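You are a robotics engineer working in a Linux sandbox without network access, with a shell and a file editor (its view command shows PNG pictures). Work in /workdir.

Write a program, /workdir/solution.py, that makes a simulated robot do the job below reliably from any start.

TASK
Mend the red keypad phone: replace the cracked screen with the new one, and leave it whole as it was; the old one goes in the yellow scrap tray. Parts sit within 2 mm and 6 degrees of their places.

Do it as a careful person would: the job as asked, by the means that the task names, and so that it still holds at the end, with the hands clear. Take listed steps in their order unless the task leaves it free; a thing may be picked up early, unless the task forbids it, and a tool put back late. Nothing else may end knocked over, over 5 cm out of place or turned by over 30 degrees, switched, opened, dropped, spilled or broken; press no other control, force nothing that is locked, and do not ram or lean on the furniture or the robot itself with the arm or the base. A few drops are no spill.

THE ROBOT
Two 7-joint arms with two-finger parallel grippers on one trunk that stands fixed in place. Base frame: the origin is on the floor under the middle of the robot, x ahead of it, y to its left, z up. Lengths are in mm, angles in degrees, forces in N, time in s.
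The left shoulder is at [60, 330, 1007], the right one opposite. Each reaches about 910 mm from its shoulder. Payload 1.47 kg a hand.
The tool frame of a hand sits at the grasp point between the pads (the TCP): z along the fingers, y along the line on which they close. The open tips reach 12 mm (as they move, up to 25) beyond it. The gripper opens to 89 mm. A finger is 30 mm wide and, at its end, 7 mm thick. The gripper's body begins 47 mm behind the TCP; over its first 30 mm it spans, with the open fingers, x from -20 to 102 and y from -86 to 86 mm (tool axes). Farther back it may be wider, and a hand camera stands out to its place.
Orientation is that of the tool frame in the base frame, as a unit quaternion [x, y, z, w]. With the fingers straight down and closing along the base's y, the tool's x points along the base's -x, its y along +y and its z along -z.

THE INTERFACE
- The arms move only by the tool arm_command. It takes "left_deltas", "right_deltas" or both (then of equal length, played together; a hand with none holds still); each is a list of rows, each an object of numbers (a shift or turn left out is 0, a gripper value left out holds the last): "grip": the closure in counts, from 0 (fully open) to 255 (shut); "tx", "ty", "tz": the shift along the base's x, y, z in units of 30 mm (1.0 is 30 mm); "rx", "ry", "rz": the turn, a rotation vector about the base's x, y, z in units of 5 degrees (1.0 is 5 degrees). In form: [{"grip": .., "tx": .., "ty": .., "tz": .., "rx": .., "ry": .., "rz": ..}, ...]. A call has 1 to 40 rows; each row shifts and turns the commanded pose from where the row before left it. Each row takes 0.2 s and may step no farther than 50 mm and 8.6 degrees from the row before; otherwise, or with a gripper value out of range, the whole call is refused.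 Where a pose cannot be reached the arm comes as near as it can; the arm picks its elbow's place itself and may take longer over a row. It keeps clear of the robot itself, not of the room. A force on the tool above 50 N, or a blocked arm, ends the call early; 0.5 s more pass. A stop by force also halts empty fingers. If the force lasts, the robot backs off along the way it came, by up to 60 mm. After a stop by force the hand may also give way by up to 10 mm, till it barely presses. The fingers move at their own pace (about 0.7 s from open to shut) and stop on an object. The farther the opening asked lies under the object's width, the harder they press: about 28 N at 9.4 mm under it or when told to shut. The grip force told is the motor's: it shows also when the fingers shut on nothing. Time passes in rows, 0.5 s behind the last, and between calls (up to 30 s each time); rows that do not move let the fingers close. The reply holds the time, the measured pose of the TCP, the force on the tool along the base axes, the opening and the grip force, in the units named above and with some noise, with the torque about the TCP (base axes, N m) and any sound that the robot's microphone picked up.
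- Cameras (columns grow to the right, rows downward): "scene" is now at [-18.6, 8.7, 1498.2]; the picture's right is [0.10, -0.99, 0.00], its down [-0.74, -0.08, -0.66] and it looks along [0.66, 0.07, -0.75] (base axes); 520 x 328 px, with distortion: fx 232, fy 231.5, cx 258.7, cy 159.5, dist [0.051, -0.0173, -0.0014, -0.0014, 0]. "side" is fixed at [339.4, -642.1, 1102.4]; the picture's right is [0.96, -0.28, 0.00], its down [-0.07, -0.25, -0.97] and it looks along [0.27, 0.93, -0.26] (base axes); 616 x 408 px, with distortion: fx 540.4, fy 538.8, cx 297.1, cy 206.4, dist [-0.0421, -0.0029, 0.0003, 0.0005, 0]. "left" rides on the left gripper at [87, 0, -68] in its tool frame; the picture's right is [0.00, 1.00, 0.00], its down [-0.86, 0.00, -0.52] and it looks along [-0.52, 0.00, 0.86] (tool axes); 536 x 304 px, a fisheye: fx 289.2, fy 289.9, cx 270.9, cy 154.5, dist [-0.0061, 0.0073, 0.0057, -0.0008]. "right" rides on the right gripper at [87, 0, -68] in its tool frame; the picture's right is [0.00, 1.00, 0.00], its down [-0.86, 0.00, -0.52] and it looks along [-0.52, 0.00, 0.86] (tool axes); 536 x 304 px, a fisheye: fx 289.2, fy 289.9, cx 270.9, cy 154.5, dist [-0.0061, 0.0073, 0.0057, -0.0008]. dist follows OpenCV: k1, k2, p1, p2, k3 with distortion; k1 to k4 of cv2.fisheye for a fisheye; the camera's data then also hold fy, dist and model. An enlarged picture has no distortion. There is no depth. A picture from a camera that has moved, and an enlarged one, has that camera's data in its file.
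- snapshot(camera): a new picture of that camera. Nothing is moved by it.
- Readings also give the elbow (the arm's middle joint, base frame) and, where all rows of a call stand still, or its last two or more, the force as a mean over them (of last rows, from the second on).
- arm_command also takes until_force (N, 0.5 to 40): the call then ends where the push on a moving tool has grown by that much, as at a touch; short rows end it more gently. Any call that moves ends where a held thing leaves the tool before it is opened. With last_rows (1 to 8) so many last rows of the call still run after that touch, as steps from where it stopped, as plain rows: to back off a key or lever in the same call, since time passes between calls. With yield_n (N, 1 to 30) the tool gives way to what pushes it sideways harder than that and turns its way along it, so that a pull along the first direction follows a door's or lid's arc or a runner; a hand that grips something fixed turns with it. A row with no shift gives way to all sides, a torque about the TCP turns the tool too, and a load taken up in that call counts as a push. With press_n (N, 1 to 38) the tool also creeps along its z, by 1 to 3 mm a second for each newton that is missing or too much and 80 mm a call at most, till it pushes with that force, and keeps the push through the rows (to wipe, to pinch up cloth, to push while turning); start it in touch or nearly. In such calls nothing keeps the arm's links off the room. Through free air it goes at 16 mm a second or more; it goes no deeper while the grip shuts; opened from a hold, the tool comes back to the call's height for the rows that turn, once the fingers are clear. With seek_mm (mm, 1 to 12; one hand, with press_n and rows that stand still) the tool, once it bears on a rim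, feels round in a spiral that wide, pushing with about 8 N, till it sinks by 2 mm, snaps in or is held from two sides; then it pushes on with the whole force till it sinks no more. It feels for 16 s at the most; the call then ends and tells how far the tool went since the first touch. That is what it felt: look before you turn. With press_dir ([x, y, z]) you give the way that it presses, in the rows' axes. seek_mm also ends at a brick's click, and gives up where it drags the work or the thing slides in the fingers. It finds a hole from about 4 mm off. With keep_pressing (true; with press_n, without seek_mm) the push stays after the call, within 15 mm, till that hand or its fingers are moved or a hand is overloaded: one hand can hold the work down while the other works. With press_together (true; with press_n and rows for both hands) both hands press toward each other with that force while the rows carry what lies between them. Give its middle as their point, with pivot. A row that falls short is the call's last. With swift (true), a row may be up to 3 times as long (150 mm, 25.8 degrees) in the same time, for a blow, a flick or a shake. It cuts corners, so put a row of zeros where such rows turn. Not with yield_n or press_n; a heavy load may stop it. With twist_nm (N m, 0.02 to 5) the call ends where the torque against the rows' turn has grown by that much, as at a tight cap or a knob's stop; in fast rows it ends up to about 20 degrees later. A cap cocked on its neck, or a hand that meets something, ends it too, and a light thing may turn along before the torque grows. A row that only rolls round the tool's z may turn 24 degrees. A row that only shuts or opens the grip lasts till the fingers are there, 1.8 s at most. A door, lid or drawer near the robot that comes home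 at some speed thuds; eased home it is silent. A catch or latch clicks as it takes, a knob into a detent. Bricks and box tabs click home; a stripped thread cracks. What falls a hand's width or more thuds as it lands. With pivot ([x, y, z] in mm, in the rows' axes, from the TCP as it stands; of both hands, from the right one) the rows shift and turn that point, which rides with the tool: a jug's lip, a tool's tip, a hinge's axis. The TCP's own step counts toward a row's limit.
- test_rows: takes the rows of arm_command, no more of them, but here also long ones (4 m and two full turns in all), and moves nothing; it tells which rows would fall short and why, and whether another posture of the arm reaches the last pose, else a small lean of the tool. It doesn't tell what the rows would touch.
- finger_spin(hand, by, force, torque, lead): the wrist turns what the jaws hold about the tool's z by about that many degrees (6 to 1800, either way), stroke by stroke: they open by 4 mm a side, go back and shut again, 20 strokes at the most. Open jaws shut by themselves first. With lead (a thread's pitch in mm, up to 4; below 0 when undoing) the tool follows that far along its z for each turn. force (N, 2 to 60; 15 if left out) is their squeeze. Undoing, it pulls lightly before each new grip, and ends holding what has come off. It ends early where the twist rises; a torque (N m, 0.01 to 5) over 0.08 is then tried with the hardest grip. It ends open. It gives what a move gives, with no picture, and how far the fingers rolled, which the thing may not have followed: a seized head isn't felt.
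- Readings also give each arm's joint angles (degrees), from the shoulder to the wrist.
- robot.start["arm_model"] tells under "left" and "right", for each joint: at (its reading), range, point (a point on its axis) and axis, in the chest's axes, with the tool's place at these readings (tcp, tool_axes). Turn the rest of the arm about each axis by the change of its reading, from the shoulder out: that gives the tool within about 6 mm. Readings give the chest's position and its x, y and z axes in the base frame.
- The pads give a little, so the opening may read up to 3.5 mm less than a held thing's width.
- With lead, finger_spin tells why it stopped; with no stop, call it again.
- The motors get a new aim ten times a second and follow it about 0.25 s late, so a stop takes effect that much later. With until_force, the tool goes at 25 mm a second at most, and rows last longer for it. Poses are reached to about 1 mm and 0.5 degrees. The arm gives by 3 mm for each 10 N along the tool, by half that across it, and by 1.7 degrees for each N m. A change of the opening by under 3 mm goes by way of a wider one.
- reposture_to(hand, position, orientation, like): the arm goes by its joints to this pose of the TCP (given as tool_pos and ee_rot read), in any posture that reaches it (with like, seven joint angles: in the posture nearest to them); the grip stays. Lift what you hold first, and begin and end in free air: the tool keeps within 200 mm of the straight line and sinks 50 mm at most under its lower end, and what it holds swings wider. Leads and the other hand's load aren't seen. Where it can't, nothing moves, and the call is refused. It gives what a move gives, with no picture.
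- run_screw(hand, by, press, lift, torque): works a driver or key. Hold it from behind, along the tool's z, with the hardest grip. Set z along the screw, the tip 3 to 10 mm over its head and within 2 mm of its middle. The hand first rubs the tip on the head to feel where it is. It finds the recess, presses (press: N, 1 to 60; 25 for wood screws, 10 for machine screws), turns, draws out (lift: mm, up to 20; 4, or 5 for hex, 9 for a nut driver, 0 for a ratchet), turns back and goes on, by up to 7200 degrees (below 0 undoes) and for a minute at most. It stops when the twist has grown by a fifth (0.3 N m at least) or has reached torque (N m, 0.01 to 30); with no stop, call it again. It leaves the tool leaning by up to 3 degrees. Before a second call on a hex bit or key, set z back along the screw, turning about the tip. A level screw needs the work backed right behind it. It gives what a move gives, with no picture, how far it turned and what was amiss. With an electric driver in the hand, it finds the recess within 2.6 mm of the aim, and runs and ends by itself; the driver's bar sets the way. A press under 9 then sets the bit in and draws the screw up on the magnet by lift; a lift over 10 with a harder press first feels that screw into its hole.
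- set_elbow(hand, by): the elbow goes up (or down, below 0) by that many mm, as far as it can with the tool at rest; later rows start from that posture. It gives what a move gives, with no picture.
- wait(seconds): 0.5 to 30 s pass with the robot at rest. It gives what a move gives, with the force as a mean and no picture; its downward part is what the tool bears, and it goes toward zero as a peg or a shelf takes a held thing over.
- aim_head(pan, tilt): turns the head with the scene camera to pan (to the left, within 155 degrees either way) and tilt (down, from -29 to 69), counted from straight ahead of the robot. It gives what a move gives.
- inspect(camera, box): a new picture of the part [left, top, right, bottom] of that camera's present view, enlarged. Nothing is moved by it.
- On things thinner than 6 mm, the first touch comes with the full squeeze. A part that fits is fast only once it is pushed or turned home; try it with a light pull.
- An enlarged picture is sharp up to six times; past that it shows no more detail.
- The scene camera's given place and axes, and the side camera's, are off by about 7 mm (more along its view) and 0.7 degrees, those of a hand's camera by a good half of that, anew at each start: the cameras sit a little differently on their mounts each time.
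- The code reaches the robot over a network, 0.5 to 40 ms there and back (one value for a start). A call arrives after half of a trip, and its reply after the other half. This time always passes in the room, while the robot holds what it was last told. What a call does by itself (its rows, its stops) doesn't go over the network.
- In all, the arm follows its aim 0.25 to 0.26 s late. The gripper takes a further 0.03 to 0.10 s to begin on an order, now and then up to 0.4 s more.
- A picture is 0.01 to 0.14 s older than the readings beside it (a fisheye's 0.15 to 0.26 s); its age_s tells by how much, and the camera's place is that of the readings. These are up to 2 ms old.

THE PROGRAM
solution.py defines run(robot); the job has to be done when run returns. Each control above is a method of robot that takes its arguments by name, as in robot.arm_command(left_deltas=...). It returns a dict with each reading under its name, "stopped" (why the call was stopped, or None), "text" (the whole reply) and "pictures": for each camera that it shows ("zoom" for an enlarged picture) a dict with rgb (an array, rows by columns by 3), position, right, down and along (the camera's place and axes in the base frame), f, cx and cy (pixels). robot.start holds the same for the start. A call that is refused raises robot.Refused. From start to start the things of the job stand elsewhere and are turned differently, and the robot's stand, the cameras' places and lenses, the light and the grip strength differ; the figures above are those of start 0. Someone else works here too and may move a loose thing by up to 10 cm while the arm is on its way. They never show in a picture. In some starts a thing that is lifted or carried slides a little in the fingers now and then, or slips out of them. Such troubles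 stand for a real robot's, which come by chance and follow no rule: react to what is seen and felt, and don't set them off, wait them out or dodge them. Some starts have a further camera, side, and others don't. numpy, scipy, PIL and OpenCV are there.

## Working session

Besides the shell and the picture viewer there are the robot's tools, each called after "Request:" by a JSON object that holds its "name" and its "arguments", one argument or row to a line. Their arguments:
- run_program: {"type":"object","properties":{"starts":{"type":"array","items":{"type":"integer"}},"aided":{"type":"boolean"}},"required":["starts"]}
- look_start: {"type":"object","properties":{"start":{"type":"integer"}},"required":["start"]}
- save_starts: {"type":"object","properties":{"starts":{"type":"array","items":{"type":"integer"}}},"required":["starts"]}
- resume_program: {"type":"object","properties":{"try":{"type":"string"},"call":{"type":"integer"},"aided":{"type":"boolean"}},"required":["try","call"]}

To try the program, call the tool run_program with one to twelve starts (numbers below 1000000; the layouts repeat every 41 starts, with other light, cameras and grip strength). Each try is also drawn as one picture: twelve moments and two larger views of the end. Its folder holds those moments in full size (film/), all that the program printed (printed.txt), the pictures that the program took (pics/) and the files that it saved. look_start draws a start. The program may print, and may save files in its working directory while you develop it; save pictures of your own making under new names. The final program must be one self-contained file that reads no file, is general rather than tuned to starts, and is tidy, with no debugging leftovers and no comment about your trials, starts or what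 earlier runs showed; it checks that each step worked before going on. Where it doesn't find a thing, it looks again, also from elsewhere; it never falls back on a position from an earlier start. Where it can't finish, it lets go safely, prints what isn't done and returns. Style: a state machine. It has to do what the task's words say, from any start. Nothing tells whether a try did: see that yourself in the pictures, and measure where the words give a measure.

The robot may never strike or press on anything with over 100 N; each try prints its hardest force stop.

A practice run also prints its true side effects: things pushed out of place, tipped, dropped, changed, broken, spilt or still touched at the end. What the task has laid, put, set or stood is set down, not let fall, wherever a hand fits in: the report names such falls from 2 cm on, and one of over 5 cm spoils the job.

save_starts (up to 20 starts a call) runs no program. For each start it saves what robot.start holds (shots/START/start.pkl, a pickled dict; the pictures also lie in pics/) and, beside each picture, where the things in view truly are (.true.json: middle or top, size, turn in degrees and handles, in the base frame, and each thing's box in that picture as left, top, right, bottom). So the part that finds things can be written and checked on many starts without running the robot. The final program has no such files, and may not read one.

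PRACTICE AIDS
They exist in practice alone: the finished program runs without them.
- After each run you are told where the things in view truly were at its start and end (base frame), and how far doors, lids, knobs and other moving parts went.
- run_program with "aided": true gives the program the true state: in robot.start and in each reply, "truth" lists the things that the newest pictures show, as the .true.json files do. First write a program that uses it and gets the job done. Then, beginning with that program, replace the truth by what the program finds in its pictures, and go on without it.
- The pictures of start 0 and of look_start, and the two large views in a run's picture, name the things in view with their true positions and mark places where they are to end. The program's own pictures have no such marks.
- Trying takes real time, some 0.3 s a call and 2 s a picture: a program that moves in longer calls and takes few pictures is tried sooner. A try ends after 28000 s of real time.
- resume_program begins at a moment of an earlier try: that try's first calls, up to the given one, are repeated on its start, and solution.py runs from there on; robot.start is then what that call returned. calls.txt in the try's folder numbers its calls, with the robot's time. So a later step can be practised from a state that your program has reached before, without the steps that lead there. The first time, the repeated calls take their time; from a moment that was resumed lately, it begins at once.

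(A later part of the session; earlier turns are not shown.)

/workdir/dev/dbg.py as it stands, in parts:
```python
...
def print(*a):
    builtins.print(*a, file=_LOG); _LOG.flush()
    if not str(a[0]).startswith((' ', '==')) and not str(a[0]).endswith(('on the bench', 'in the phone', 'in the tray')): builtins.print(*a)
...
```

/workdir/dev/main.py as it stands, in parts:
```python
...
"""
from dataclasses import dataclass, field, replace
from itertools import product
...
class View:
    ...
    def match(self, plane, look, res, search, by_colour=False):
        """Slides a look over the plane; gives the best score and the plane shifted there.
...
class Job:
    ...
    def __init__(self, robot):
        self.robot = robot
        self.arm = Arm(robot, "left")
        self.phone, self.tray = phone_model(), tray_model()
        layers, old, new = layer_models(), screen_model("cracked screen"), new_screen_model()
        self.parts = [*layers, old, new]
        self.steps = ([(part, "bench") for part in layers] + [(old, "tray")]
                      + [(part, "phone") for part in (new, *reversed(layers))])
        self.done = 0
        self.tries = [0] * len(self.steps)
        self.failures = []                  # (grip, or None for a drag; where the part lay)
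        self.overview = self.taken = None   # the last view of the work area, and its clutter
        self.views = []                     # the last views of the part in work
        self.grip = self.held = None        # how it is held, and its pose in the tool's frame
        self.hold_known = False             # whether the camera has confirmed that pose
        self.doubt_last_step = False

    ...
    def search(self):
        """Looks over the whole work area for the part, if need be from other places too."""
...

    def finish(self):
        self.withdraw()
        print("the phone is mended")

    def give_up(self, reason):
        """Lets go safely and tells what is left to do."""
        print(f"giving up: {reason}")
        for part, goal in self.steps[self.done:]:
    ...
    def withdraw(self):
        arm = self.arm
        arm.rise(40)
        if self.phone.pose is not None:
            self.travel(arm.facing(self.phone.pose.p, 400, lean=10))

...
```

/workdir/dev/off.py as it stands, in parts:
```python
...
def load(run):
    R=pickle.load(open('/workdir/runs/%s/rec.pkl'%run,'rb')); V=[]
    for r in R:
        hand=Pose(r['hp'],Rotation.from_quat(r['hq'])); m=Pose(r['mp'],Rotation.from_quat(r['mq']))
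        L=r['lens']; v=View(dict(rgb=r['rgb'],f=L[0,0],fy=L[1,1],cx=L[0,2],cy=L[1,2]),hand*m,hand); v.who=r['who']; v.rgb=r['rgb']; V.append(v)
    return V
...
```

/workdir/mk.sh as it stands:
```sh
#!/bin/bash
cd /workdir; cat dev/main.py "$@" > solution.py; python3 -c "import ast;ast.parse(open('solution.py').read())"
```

Request:
{"name": "run_program", "arguments": {
  "starts": [26,27,28,29,30,31,32,33]
}}

```text
start 26: the program ran to its end; ended at 579 s after 502 calls; force stops 0; side effects: none; picture: runs/029_start26/film.png
truly, at the start (base frame, mm): new screen middle [494.0, 114.0, 744.0], turned -60.0 degrees; red front shell middle [650.0, 210.0, 760.0], turned -90.0 degrees; red battery cover middle [650.0, 210.0, 768.0], turned -90.0 degrees; yellow scrap tray top [679.0, 78.0, 744.0], turned -40.0 degrees; kitchen scale middle [550.0, -200.0, 787.0], turned -90.0 degrees; kitchen scale tare button middle [464.0, -255.0, 797.0], slid to -0.0 (shut 0.0, open 2.0); yellow scrap tray middle [679.0, 78.0, 752.0], turned -40.0 degrees; top left drawer middle [525.0, -266.0, 649.0], slid to 0.0 (shut 0.0, open 280.0)
truly, at the end (base frame, mm): new screen middle [673.0, 210.0, 759.0], turned -90.0 degrees; red front shell middle [650.0, 210.0, 760.0], turned -90.0 degrees; red battery cover middle [650.0, 210.0, 768.0], turned -90.0 degrees; cracked screen middle [680.0, 75.0, 746.0], turned -90.0 degrees; yellow scrap tray top [679.0, 78.0, 744.0], turned -40.0 degrees; yellow scrap tray middle [679.0, 78.0, 752.0], turned -40.0 degrees; kitchen scale tare button middle [464.0, -255.0, 797.0], slid to -0.0 (shut 0.0, open 2.0); phone leaflet middle [920.0, 227.0, 873.0], turned -79.0 degrees; kitchen scale middle [550.0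, -200.0, 787.0], turned -90.0 degrees; top left small parts cabinet drawer middle [754.0, -180.0, 1026.0], slid to 0.0 (shut 0.0, open 125.0); second left small parts cabinet drawer middle [754.0, -180.0, 953.0], slid to 0.0 (shut 0.0, open 125.0); third left small parts cabinet drawer middle [754.0, -180.0, 880.0], slid to 0.0 (shut 0.0, open 125.0); second second small parts cabinet drawer middle [851.0, -180.0, 953.0], slid to 0.0 (shut 0.0, open 125.0)
truly, parts that move: kitchen scale tare button slides from 0 (shut) to 2 (open) mm: -0 at the start, -0 to -0 on the way, -0 at the end; top left drawer slides from 0 (shut) to 280 (open) mm: 0 at the start, 0 to 0 on the way, 0 at the end; top left small parts cabinet drawer slides from 0 (shut) to 125 (open) mm: 0 at the start, 0 to 0 on the way, 0 at the end; second left small parts cabinet drawer slides from 0 (shut) to 125 (open) mm: 0 at the start, 0 to 0 on the way, 0 at the end; third left small parts cabinet drawer slides from 0 (shut) to 125 (open) mm: 0 at the start, 0 to 0 on the way, 0 at the end; second second small parts cabinet drawer slides from 0 (shut) to 125 (open) mm: 0 at the start, 0 to 0 on the way, 0 at the end
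phone found at [649.9 210.1 740.3]
cover: on the bench
battery: on the bench
inner frame: on the bench
board: on the bench
cracked screen: in the tray
new screen: in the phone
board: in the phone
inner frame: in the phone
battery: in the phone
cover: in the phone
the phone is mended

start 27: the program ran to its end; ended at 668 s after 616 calls; force stops 0; side effects: none; picture: runs/029_start27/film.png
truly, at the start (base frame, mm): new screen middle [428.0, 155.0, 742.0], turned -94.0 degrees; red front shell middle [550.0, 160.0, 760.0], turned -90.0 degrees; red battery cover middle [550.0, 160.0, 768.0], turned -90.0 degrees; yellow scrap tray top [570.0, 34.0, 744.0], turned -114.0 degrees; second left small parts cabinet drawer middle [654.0, -230.0, 953.0], slid to 0.0 (shut 0.0, open 125.0); third left small parts cabinet drawer middle [654.0, -230.0, 880.0], slid to 0.0 (shut 0.0, open 125.0); kitchen scale middle [450.0, -250.0, 787.0], turned -90.0 degrees; kitchen scale tare button middle [364.0, -305.0, 797.0], slid to -0.0 (shut 0.0, open 2.0); bottom left small parts cabinet drawer middle [654.0, -230.0, 807.0], slid to 0.0 (shut 0.0, open 125.0); yellow scrap tray middle [570.0, 34.0, 752.0], turned -114.0 degrees; phone leaflet middle [818.0, 170.0, 873.0], turned -89.0 degrees
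truly, at the end (base frame, mm): new screen middle [572.0, 159.0, 759.0], turned -90.0 degrees; red front shell middle [550.0, 160.0, 760.0], turned -90.0 degrees; red battery cover middle [550.0, 160.0, 768.0], turned -90.0 degrees; cracked screen middle [569.0, 32.0, 746.0], turned -90.0 degrees; yellow scrap tray top [570.0, 34.0, 744.0], turned -114.0 degrees; top left small parts cabinet drawer middle [654.0, -230.0, 1026.0], slid to 0.0 (shut 0.0, open 125.0); kitchen scale tare button middle [364.0, -305.0, 797.0], slid to -0.0 (shut 0.0, open 2.0); second left small parts cabinet drawer middle [654.0, -230.0, 953.0], slid to 0.0 (shut 0.0, open 125.0); kitchen scale middle [450.0, -250.0, 787.0], turned -90.0 degrees; yellow scrap tray middle [570.0, 34.0, 752.0], turned -114.0 degrees; phone leaflet middle [818.0, 170.0, 873.0], turned -89.0 degrees; third left small parts cabinet drawer middle [654.0, -230.0, 880.0], slid to 0.0 (shut 0.0, open 125.0); second second small parts cabinet drawer middle [751.0, -230.0, 953.0], slid to 0.0 (shut 0.0, open 125.0); bottom left small parts cabinet drawer middle [654.0, -230.0, 807.0], slid to 0.0 (shut 0.0, open 125.0); third second small parts cabinet drawer middle [751.0, -230.0, 880.0], slid to 0.0 (shut 0.0, open 125.0)
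truly, parts that move: second left small parts cabinet drawer slides from 0 (shut) to 125 (open) mm: 0 at the start, 0 to 0 on the way, 0 at the end; third left small parts cabinet drawer slides from 0 (shut) to 125 (open) mm: 0 at the start, 0 to 0 on the way, 0 at the end; kitchen scale tare button slides from 0 (shut) to 2 (open) mm: -0 at the start, -0 to -0 on the way, -0 at the end; bottom left small parts cabinet drawer slides from 0 (shut) to 125 (open) mm: 0 at the start, 0 to 0 on the way, 0 at the end; top left drawer slides from 0 (shut) to 280 (open) mm: 0 at the start, 0 to 0 on the way, 0 at the end; top left small parts cabinet drawer slides from 0 (shut) to 125 (open) mm: 0 at the start, 0 to 0 on the way, 0 at the end; second second small parts cabinet drawer slides from 0 (shut) to 125 (open) mm: 0 at the start, 0 to 0 on the way, 0 at the end; third second small parts cabinet drawer slides from 0 (shut) to 125 (open) mm: 0 at the start, 0 to 0 on the way, 0 at the end
phone found at [550.  159.9 740.2]
cover: on the bench
battery: on the bench
inner frame: on the bench
board: on the bench
cracked screen: in the tray
new screen: in the phone
board: slipped out of the fingers
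board: in the phone
inner frame: in the phone
battery: in the phone
cover: in the phone
the phone is mended

start 28: the program ran to its end; ended at 594 s after 518 calls; force stops 0; side effects: none; picture: runs/029_start28/film.png
truly, at the start (base frame, mm): new screen middle [541.0, 154.0, 742.0], turned -117.0 degrees; red front shell middle [700.0, 210.0, 760.0], turned -90.0 degrees; red battery cover middle [700.0, 210.0, 768.0], turned -90.0 degrees; yellow scrap tray top [735.0, 89.0, 744.0], turned 93.0 degrees; kitchen scale tare button middle [514.0, -255.0, 797.0], slid to -0.0 (shut 0.0, open 2.0); kitchen scale middle [600.0, -200.0, 787.0], turned -90.0 degrees; top left drawer middle [575.0, -266.0, 649.0], slid to 0.0 (shut 0.0, open 280.0); yellow scrap tray middle [735.0, 89.0, 752.0], turned 93.0 degrees
truly, at the end (base frame, mm): new screen middle [722.0, 209.0, 759.0], turned -90.0 degrees; red front shell middle [700.0, 210.0, 760.0], turned -90.0 degrees; red battery cover middle [700.0, 210.0, 768.0], turned -90.0 degrees; cracked screen middle [736.0, 85.0, 746.0], turned -90.0 degrees; yellow scrap tray top [735.0, 89.0, 744.0], turned 93.0 degrees; phone leaflet middle [943.0, 239.0, 873.0], turned -89.0 degrees; yellow scrap tray middle [735.0, 89.0, 752.0], turned 93.0 degrees; kitchen scale tare button middle [514.0, -255.0, 797.0], slid to -0.0 (shut 0.0, open 2.0); kitchen scale middle [600.0, -200.0, 787.0], turned -90.0 degrees; top left small parts cabinet drawer middle [804.0, -180.0, 1026.0], slid to 0.0 (shut 0.0, open 125.0); second left small parts cabinet drawer middle [804.0, -180.0, 953.0], slid to 0.0 (shut 0.0, open 125.0); third left small parts cabinet drawer middle [804.0, -180.0, 880.0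], slid to 0.0 (shut 0.0, open 125.0); top second small parts cabinet drawer middle [901.0, -180.0, 1026.0], slid to 0.0 (shut 0.0, open 125.0); second second small parts cabinet drawer middle [901.0, -180.0, 953.0], slid to 0.0 (shut 0.0, open 125.0)
truly, parts that move: kitchen scale tare button slides from 0 (shut) to 2 (open) mm: -0 at the start, -0 to -0 on the way, -0 at the end; top left drawer slides from 0 (shut) to 280 (open) mm: 0 at the start, 0 to 0 on the way, 0 at the end; top left small parts cabinet drawer slides from 0 (shut) to 125 (open) mm: 0 at the start, 0 to 0 on the way, 0 at the end; second left small parts cabinet drawer slides from 0 (shut) to 125 (open) mm: 0 at the start, 0 to 0 on the way, 0 at the end; third left small parts cabinet drawer slides from 0 (shut) to 125 (open) mm: 0 at the start, 0 to 0 on the way, 0 at the end; top second small parts cabinet drawer slides from 0 (shut) to 125 (open) mm: 0 at the start, 0 to 0 on the way, 0 at the end; second second small parts cabinet drawer slides from 0 (shut) to 125 (open) mm: 0 at the start, 0 to 0 on the way, 0 at the end
phone found at [700.  210.  740.3]
cover: on the bench
battery: on the bench
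inner frame: on the bench
board: on the bench
cracked screen: in the tray
new screen: in the phone
board: in the phone
inner frame: not seen where it was
inner frame: in the phone
battery: in the phone
cover: in the phone
the phone is mended

start 29: the program ran to its end; ended at 585 s after 545 calls; force stops 0; side effects: none; picture: runs/029_start29/film.png
truly, at the start (base frame, mm): new screen middle [430.0, 158.0, 742.0], turned -65.0 degrees; red front shell middle [600.0, 210.0, 760.0], turned -90.0 degrees; red battery cover middle [600.0, 210.0, 768.0], turned -90.0 degrees; yellow scrap tray top [620.0, 45.0, 744.0], turned -90.0 degrees; kitchen scale middle [500.0, -200.0, 787.0], turned -90.0 degrees; kitchen scale tare button middle [414.0, -255.0, 797.0], slid to -0.0 (shut 0.0, open 2.0); second left small parts cabinet drawer middle [704.0, -180.0, 953.0], slid to 0.0 (shut 0.0, open 125.0); third left small parts cabinet drawer middle [704.0, -180.0, 880.0], slid to 0.0 (shut 0.0, open 125.0); yellow scrap tray middle [620.0, 45.0, 752.0], turned -90.0 degrees; bottom left small parts cabinet drawer middle [704.0, -180.0, 807.0], slid to 0.0 (shut 0.0, open 125.0); top left drawer middle [475.0, -266.0, 649.0], slid to 0.0 (shut 0.0, open 280.0)
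truly, at the end (base frame, mm): new screen middle [622.0, 209.0, 759.0], turned -90.0 degrees; red front shell middle [600.0, 210.0, 760.0], turned -90.0 degrees; red battery cover middle [600.0, 210.0, 768.0], turned -90.0 degrees; cracked screen middle [620.0, 43.0, 746.0], turned -90.0 degrees; yellow scrap tray top [620.0, 45.0, 744.0], turned -90.0 degrees; kitchen scale tare button middle [414.0, -255.0, 797.0], slid to -0.0 (shut 0.0, open 2.0); phone leaflet middle [863.0, 225.0, 873.0], turned -93.0 degrees; yellow scrap tray middle [620.0, 45.0, 752.0], turned -90.0 degrees; kitchen scale middle [500.0, -200.0, 787.0], turned -90.0 degrees; top left small parts cabinet drawer middle [704.0, -180.0, 1026.0], slid to 0.0 (shut 0.0, open 125.0); second left small parts cabinet drawer middle [704.0, -180.0, 953.0], slid to 0.0 (shut 0.0, open 125.0); third left small parts cabinet drawer middle [704.0, -180.0, 880.0], slid to 0.0 (shut 0.0, open 125.0); second second small parts cabinet drawer middle [801.0, -180.0, 953.0], slid to 0.0 (shut 0.0, open 125.0)
truly, parts that move: kitchen scale tare button slides from 0 (shut) to 2 (open) mm: -0 at the start, -0 to -0 on the way, -0 at the end; second left small parts cabinet drawer slides from 0 (shut) to 125 (open) mm: 0 at the start, 0 to 0 on the way, 0 at the end; third left small parts cabinet drawer slides from 0 (shut) to 125 (open) mm: 0 at the start, 0 to 0 on the way, 0 at the end; bottom left small parts cabinet drawer slides from 0 (shut) to 125 (open) mm: 0 at the start, 0 to 0 on the way, 0 at the end; top left drawer slides from 0 (shut) to 280 (open) mm: 0 at the start, 0 to 0 on the way, 0 at the end; lower left drawer slides from 0 (shut) to 280 (open) mm: 0 at the start, 0 to 0 on the way,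 0 at the end; top left small parts cabinet drawer slides from 0 (shut) to 125 (open) mm: 0 at the start, 0 to 0 on the way, 0 at the end; second second small parts cabinet drawer slides from 0 (shut) to 125 (open) mm: 0 at the start, 0 to 0 on the way, 0 at the end
phone found at [600.  210.1 740.5]
cover: on the bench
battery: on the bench
inner frame: on the bench
board: on the bench
cracked screen: in the tray
new screen: in the phone
board: in the phone
inner frame: slipped out of the fingers
inner frame: in the phone
battery: in the phone
cover: in the phone
the phone is mended

start 30: the program ran to its end; ended at 591 s after 537 calls; force stops 0; side effects: none; picture: runs/029_start30/film.png
truly, at the start (base frame, mm): new screen middle [575.0, -16.0, 742.0], turned -91.0 degrees; red front shell middle [650.0, 210.0, 760.0], turned -90.0 degrees; red battery cover middle [650.0, 210.0, 768.0], turned -90.0 degrees; yellow scrap tray top [658.0, 98.0, 744.0], turned -179.0 degrees; kitchen scale middle [550.0, -200.0, 787.0], turned -90.0 degrees; kitchen scale tare button middle [464.0, -255.0, 797.0], slid to -0.0 (shut 0.0, open 2.0); second left small parts cabinet drawer middle [754.0, -180.0, 953.0], slid to 0.0 (shut 0.0, open 125.0); third left small parts cabinet drawer middle [754.0, -180.0, 880.0], slid to 0.0 (shut 0.0, open 125.0); yellow scrap tray middle [658.0, 98.0, 752.0], turned -179.0 degrees; bottom left small parts cabinet drawer middle [754.0, -180.0, 807.0], slid to 0.0 (shut 0.0, open 125.0); top left drawer middle [525.0, -266.0, 649.0], slid to 0.0 (shut 0.0, open 280.0)
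truly, at the end (base frame, mm): new screen middle [673.0, 209.0, 759.0], turned -90.0 degrees; red front shell middle [650.0, 210.0, 760.0], turned -90.0 degrees; red battery cover middle [650.0, 210.0, 768.0], turned -90.0 degrees; cracked screen middle [658.0, 95.0, 746.0], turned -90.0 degrees; yellow scrap tray top [658.0, 98.0, 744.0], turned -179.0 degrees; yellow scrap tray middle [658.0, 98.0, 752.0], turned -179.0 degrees; kitchen scale tare button middle [464.0, -255.0, 797.0], slid to -0.0 (shut 0.0, open 2.0); phone leaflet middle [922.0, 211.0, 873.0], turned -79.0 degrees; kitchen scale middle [550.0, -200.0, 787.0], turned -90.0 degrees; top left small parts cabinet drawer middle [754.0, -180.0, 1026.0], slid to 0.0 (shut 0.0, open 125.0); second left small parts cabinet drawer middle [754.0, -180.0, 953.0], slid to 0.0 (shut 0.0, open 125.0); third left small parts cabinet drawer middle [754.0, -180.0, 880.0], slid to 0.0 (shut 0.0, open 125.0); top second small parts cabinet drawer middle [851.0, -180.0, 1026.0], slid to 0.0 (shut 0.0, open 125.0); second second small parts cabinet drawer middle [851.0, -180.0, 953.0], slid to 0.0 (shut 0.0, open 125.0)
truly, parts that move: kitchen scale tare button slides from 0 (shut) to 2 (open) mm: -0 at the start, -0 to -0 on the way, -0 at the end; second left small parts cabinet drawer slides from 0 (shut) to 125 (open) mm: 0 at the start, 0 to 0 on the way, 0 at the end; third left small parts cabinet drawer slides from 0 (shut) to 125 (open) mm: 0 at the start, 0 to 0 on the way, 0 at the end; bottom left small parts cabinet drawer slides from 0 (shut) to 125 (open) mm: 0 at the start, 0 to 0 on the way, 0 at the end; top left drawer slides from 0 (shut) to 280 (open) mm: 0 at the start, 0 to 0 on the way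, 0 at the end; lower left drawer slides from 0 (shut) to 280 (open) mm: 0 at the start, 0 to 0 on the way, 0 at the end; top left small parts cabinet drawer slides from 0 (shut) to 125 (open) mm: 0 at the start, 0 to 0 on the way, 0 at the end; top second small parts cabinet drawer slides from 0 (shut) to 125 (open) mm: 0 at the start, 0 to 0 on the way, 0 at the end
phone found at [650.1 209.9 740. ]
cover: on the bench
battery: on the bench
inner frame: on the bench
board: on the bench
cracked screen: in the tray
new screen: in the phone
board: did not go home
board: in the phone
inner frame: in the phone
battery: in the phone
cover: did not go home
cover: in the phone
the phone is mended

start 31: the program ran to its end; ended at 615 s after 566 calls; force stops 0; side effects: none; picture: runs/029_start31/film.png
truly, at the start (base frame, mm): new screen middle [386.0, 221.0, 742.0], turned -69.0 degrees; red front shell middle [550.0, 210.0, 760.0], turned -90.0 degrees; red battery cover middle [550.0, 210.0, 768.0], turned -90.0 degrees; yellow scrap tray top [524.0, 55.0, 744.0], turned 104.0 degrees; kitchen scale middle [450.0, -200.0, 787.0], turned -90.0 degrees; yellow scrap tray middle [524.0, 55.0, 752.0], turned 104.0 degrees; kitchen scale tare button middle [364.0, -255.0, 797.0], slid to -0.0 (shut 0.0, open 2.0); top left drawer middle [425.0, -266.0, 649.0], slid to 0.0 (shut 0.0, open 280.0)
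truly, at the end (base frame, mm): new screen middle [573.0, 210.0, 759.0], turned -90.0 degrees; red front shell middle [550.0, 210.0, 760.0], turned -90.0 degrees; red battery cover middle [550.0, 210.0, 768.0], turned -90.0 degrees; cracked screen middle [522.0, 52.0, 746.0], turned -90.0 degrees; yellow scrap tray top [524.0, 55.0, 744.0], turned 104.0 degrees; phone leaflet middle [798.0, 234.0, 873.0], turned -74.0 degrees; kitchen scale tare button middle [364.0, -255.0, 797.0], slid to -0.0 (shut 0.0, open 2.0); top left small parts cabinet drawer middle [654.0, -180.0, 1026.0], slid to 0.0 (shut 0.0, open 125.0); kitchen scale middle [450.0, -200.0, 787.0], turned -90.0 degrees; second left small parts cabinet drawer middle [654.0, -180.0, 953.0], slid to 0.0 (shut 0.0, open 125.0); yellow scrap tray middle [524.0, 55.0, 752.0], turned 104.0 degrees; third left small parts cabinet drawer middle [654.0, -180.0, 880.0], slid to 0.0 (shut 0.0, open 125.0); top second small parts cabinet drawer middle [751.0, -180.0, 1026.0], slid to 0.0 (shut 0.0, open 125.0); second second small parts cabinet drawer middle [751.0, -180.0, 953.0], slid to 0.0 (shut 0.0, open 125.0); bottom left small parts cabinet drawer middle [654.0, -180.0, 807.0], slid to 0.0 (shut 0.0, open 125.0); black pen middle [427.0, -638.0, 784.0], turned -17.0 degrees
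truly, parts that move: kitchen scale tare button slides from 0 (shut) to 2 (open) mm: -0 at the start, -0 to -0 on the way, -0 at the end; top left drawer slides from 0 (shut) to 280 (open) mm: 0 at the start, 0 to 0 on the way, 0 at the end; lower left drawer slides from 0 (shut) to 280 (open) mm: 0 at the start, 0 to 0 on the way, 0 at the end; top left small parts cabinet drawer slides from 0 (shut) to 125 (open) mm: 0 at the start, 0 to 0 on the way, 0 at the end; second left small parts cabinet drawer slides from 0 (shut) to 125 (open) mm: 0 at the start, 0 to 0 on the way, 0 at the end; third left small parts cabinet drawer slides from 0 (shut) to 125 (open) mm: 0 at the start, 0 to 0 on the way, 0 at the end; top second small parts cabinet drawer slides from 0 (shut) to 125 (open) mm: 0 at the start, 0 to 0 on the way, 0 at the end; second second small parts cabinet drawer slides from 0 (shut) to 125 (open) mm: 0 at the start, 0 to 0 on the way, 0 at the end
phone found at [550.3 210.  739.3]
cover: slipped out of the fingers
cover: on the bench
battery: on the bench
inner frame: on the bench
board: on the bench
cracked screen: in the tray
new screen: in the phone
board: in the phone
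inner frame: did not go home
inner frame: in the phone
battery: not seen where it was
battery: in the phone
cover: in the phone
the phone is mended

start 32: the program ran to its end; ended at 631 s after 566 calls; force stops 0; side effects: none; picture: runs/029_start32/film.png
truly, at the start (base frame, mm): new screen middle [544.0, 99.0, 742.0], turned -67.0 degrees; red front shell middle [700.0, 160.0, 760.0], turned -90.0 degrees; red battery cover middle [700.0, 160.0, 768.0], turned -90.0 degrees; yellow scrap tray top [723.0, 41.0, 744.0], turned 97.0 degrees; kitchen scale tare button middle [514.0, -305.0, 797.0], slid to -0.0 (shut 0.0, open 2.0); kitchen scale middle [600.0, -250.0, 787.0], turned -90.0 degrees; top left small parts cabinet drawer middle [804.0, -230.0, 1026.0], slid to 0.0 (shut 0.0, open 125.0); second left small parts cabinet drawer middle [804.0, -230.0, 953.0], slid to 0.0 (shut 0.0, open 125.0); third left small parts cabinet drawer middle [804.0, -230.0, 880.0], slid to 0.0 (shut 0.0, open 125.0); yellow scrap tray middle [723.0, 41.0, 752.0], turned 97.0 degrees; bottom left small parts cabinet drawer middle [804.0, -230.0, 807.0], slid to 0.0 (shut 0.0, open 125.0)
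truly, at the end (base frame, mm): new screen middle [723.0, 159.0, 759.0], turned -90.0 degrees; red front shell middle [700.0, 160.0, 760.0], turned -90.0 degrees; red battery cover middle [700.0, 160.0, 768.0], turned -90.0 degrees; cracked screen middle [724.0, 39.0, 746.0], turned -90.0 degrees; yellow scrap tray top [723.0, 41.0, 744.0], turned 97.0 degrees; phone leaflet middle [926.0, 196.0, 873.0], turned -92.0 degrees; yellow scrap tray middle [723.0, 41.0, 752.0], turned 97.0 degrees; kitchen scale tare button middle [514.0, -305.0, 797.0], slid to -0.0 (shut 0.0, open 2.0); kitchen scale middle [600.0, -250.0, 787.0], turned -90.0 degrees; top left small parts cabinet drawer middle [804.0, -230.0, 1026.0], slid to 0.0 (shut 0.0, open 125.0); second left small parts cabinet drawer middle [804.0, -230.0, 953.0], slid to 0.0 (shut 0.0, open 125.0); top second small parts cabinet drawer middle [901.0, -230.0, 1026.0], slid to 0.0 (shut 0.0, open 125.0); third left small parts cabinet drawer middle [804.0, -230.0, 880.0], slid to 0.0 (shut 0.0, open 125.0)
truly, parts that move: kitchen scale tare button slides from 0 (shut) to 2 (open) mm: -0 at the start, -0 to -0 on the way, -0 at the end; top left small parts cabinet drawer slides from 0 (shut) to 125 (open) mm: 0 at the start, 0 to 0 on the way, 0 at the end; second left small parts cabinet drawer slides from 0 (shut) to 125 (open) mm: 0 at the start, 0 to 0 on the way, 0 at the end; third left small parts cabinet drawer slides from 0 (shut) to 125 (open) mm: 0 at the start, 0 to 0 on the way, 0 at the end; bottom left small parts cabinet drawer slides from 0 (shut) to 125 (open) mm: 0 at the start, 0 to 0 on the way, 0 at the end; top second small parts cabinet drawer slides from 0 (shut) to 125 (open) mm: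 0 at the start, 0 to 0 on the way, 0 at the end; second second small parts cabinet drawer slides from 0 (shut) to 125 (open) mm: 0 at the start, 0 to 0 on the way, 0 at the end; third second small parts cabinet drawer slides from 0 (shut) to 125 (open) mm: 0 at the start, 0 to 0 on the way, 0 at the end
phone found at [700.3 159.8 739.6]
cover: on the bench
battery: on the bench
inner frame: on the bench
board: on the bench
cracked screen: in the tray
new screen: not seen where it was
new screen: not seen where it was
new screen: in the phone
board: in the phone
inner frame: in the phone
battery: in the phone
cover: in the phone
the phone is mended

start 33: the program ran to its end; ended at 593 s after 538 calls; force stops 0; side effects: none; picture: runs/029_start33/film.png
truly, at the start (base frame, mm): new screen middle [562.0, -16.0, 751.0], turned -86.0 degrees; red front shell middle [700.0, 160.0, 760.0], turned -90.0 degrees; red battery cover middle [700.0, 160.0, 768.0], turned -90.0 degrees; yellow scrap tray top [700.0, 19.0, 744.0], turned 127.0 degrees; kitchen scale tare button middle [514.0, -305.0, 797.0], slid to -0.0 (shut 0.0, open 2.0); kitchen scale middle [600.0, -250.0, 787.0], turned -90.0 degrees
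truly, at the end (base frame, mm): new screen middle [724.0, 159.0, 759.0], turned -90.0 degrees; red front shell middle [700.0, 160.0, 760.0], turned -90.0 degrees; red battery cover middle [700.0, 160.0, 767.0], turned -90.0 degrees; cracked screen middle [701.0, 18.0, 746.0], turned -90.0 degrees; yellow scrap tray top [700.0, 19.0, 744.0], turned 127.0 degrees; phone leaflet middle [919.0, 127.0, 873.0], turned -94.0 degrees; yellow scrap tray middle [700.0, 19.0, 752.0], turned 127.0 degrees; kitchen scale tare button middle [514.0, -305.0, 797.0], slid to -0.0 (shut 0.0, open 2.0); kitchen scale middle [600.0, -250.0, 787.0], turned -90.0 degrees; second left small parts cabinet drawer middle [804.0, -230.0, 953.0], slid to 0.0 (shut 0.0, open 125.0); third left small parts cabinet drawer middle [804.0, -230.0, 880.0], slid to 0.0 (shut 0.0, open 125.0); second second small parts cabinet drawer middle [901.0, -230.0, 953.0], slid to 0.0 (shut 0.0, open 125.0)
truly, parts that move: kitchen scale tare button slides from 0 (shut) to 2 (open) mm: -0 at the start, -0 to -0 on the way, -0 at the end; top left drawer slides from 0 (shut) to 280 (open) mm: 0 at the start, 0 to 0 on the way, 0 at the end; lower left drawer slides from 0 (shut) to 280 (open) mm: 0 at the start, 0 to 0 on the way, 0 at the end; second left small parts cabinet drawer slides from 0 (shut) to 125 (open) mm: 0 at the start, 0 to 0 on the way, 0 at the end; third left small parts cabinet drawer slides from 0 (shut) to 125 (open) mm: 0 at the start, 0 to 0 on the way, 0 at the end; second second small parts cabinet drawer slides from 0 (shut) to 125 (open) mm: 0 at the start, 0 to 0 on the way, 0 at the end
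phone found at [700.  159.6 739.8]
cover: on the bench
battery: on the bench
inner frame: on the bench
board: on the bench
cracked screen: in the tray
new screen: in the phone
board: in the phone
inner frame: in the phone
battery: in the phone
cover: in the phone
the phone is mended
```

```bash
cd /workdir && python3 - <<'E'
import glob,re,numpy as np
from collections import defaultdict
D=defaultdict(list)
for d in sorted(glob.glob('runs/02[3-6]*')):
    f=(glob.glob(d+'/log.txt')+[d+'/printed.txt'])[0]
    L=open(f).read().split('\n'); last=None
    for l in L:
        m=re.search(r'^    pose .* seat \[(.*)\]',l)
        if m: last=[float(x) for x in m.group(1).split()]
        m=re.match(r'(.*): in the phone$',l)
        if m and last: D[m.group(1)].append(last)
np.set_printoptions(precision=2,suppress=True)
for k,v in D.items():
    v=np.array(v); print(k,len(v),'mean',v.mean(0),'max|.|',abs(v).max(0),'max dist',np.linalg.norm(v[:,:3],axis=1).max().round(2))
E
ls runs/029_start30/pics | wc -l; cat runs/029_start30/pics/$(ls runs/029_start30/pics | grep json | tail -1)
```

```text
new screen 19 mean [ 0.31 -0.4   0.27  0.14 -0.53 -0.02] max|.| [1.18 0.78 1.   0.5  1.21 0.34] max dist 1.38
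board 18 mean [-0.02 -0.14  0.14  0.03 -0.09  0.05] max|.| [0.75 0.79 0.49 0.2  0.28 0.38] max dist 0.93
inner frame 19 mean [ 0.1  -0.01  0.28  0.01 -0.24  0.03] max|.| [0.32 0.23 0.88 0.24 0.6  0.42] max dist 0.94
battery 19 mean [ 0.08 -0.08  0.04 -0.01 -0.04 -0.03] max|.| [0.98 0.86 0.81 0.32 0.55 0.36] max dist 1.34
cover 18 mean [ 0.05 -0.06 -0.19 -0.17 -0.07  0.08] max|.| [0.29 0.44 1.19 0.65 0.44 0.5 ] max dist 1.19
222
{"position": [690.2, 170.6, 949.2], "right": [-0.0018, -1.0, 0.0057], "down": [-0.9335, 0.0037, 0.3588], "along": [-0.3588, -0.0047, -0.9335], "f": 612.7, "cx": 425.5, "cy": 393.4, "age_s": 0.216}
```

```bash
cd /workdir && cat > endpics.py <<'E'
"""montage of the last look at each seated part: the last picture over the phone before the hand leaves for the next part"""
import sys,glob,json,numpy as np,re
from PIL import Image,ImageDraw
rows=[]
for run in sys.argv[1:]:
    d=glob.glob('runs/'+run)[0]
    ph=[float(x) for x in re.search(r'found at \[(.*)\]',open(d+'/printed.txt').read()).group(1).split()]
    seq=[]
    for f in sorted(glob.glob(d+'/pics/*_zoom.json'),key=lambda f:int(f.split('/')[-1].split('_')[0])):
        j=json.load(open(f)); p=np.array(j['position']); im=Image.open(f[:-5]+'.png')
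        ray=np.array(j['along'])+np.array(j['right'])*(im.width/2-j['cx'])/j['f']+np.array(j['down'])*(im.height/2-j['cy'])/j['f']
        hit=p+ray*(765-p[2])/ray[2]
        seq.append((f,np.linalg.norm(hit[:2]-ph[:2])<45 and 900<p[2]<990,p[2]))
    ends=[seq[i][0] for i in range(1,len(seq)) if seq[i][1] and seq[i-1][1] and (i==len(seq)-1 or not seq[i+1][1] and seq[i+1][2]>900)]
    rows.append((run,[Image.open(f[:-5]+'.png') for f in ends[-5:]]))
S=270
M=Image.new('RGB',(5*S,S*len(rows)))
for r,(run,ims) in enumerate(rows):
    for c,im in enumerate(ims):
        im.thumbnail((S,S)); M.paste(im,(c*S,r*S))
    ImageDraw.Draw(M).text((3,r*S+3),run,fill=(255,255,0))
M.save('m.png')
E
python3 endpics.py 029_start30 029_start31 029_start33 028_start23 028_start25
```

```text
(no output)
```

View /workdir/m.png

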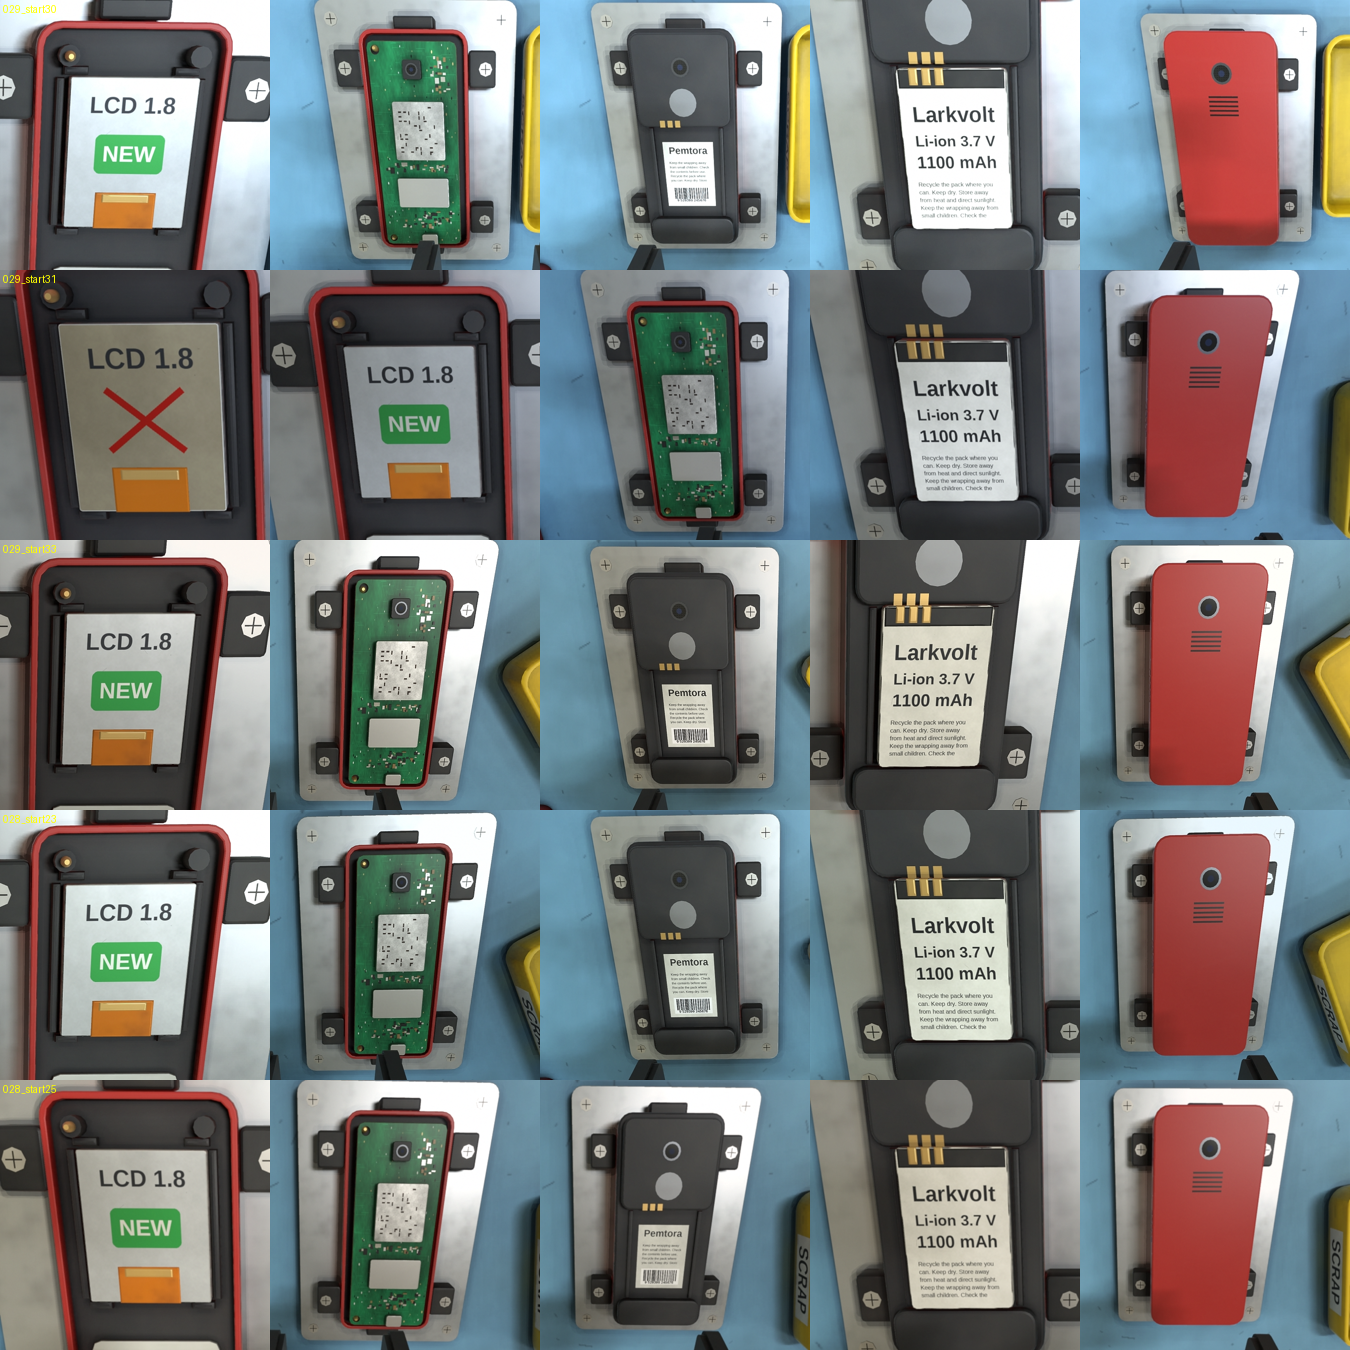

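```bash
cd /workdir && cp dev/main.py dev/main_v5.py && python3 - <<'E'
s=open('dev/main.py').read()
def rep(a,b,n=1):
    global s
    assert s.count(a)==n,(a,s.count(a))
    s=s.replace(a,b)
rep("from dataclasses import","from collections import Counter\nfrom dataclasses import")
rep("""        self.steps = ([(part, "bench") for part in layers] + [(old, "tray")]
""","""        self.scrapping = old, "tray"
        self.steps = ([(part, "bench") for part in layers] + [self.scrapping]
""")
rep("self.tries = [0] * len(self.steps)","self.tries = Counter()")
rep("""    def finish(self):
        self.withdraw()
""","""    def finish(self):
        \"\"\"Makes sure that the old screen still lies in the tray, then takes the hand away.\"\"\"
        if self.steps[-1] != self.scrapping:
            self.steps.append(self.scrapping)
            return self.look
        self.withdraw()
""")
open('dev/main.py','w').write(s)
E
./mk.sh; cmp solution.py dev/main.py && echo clean
```

```text
clean
```

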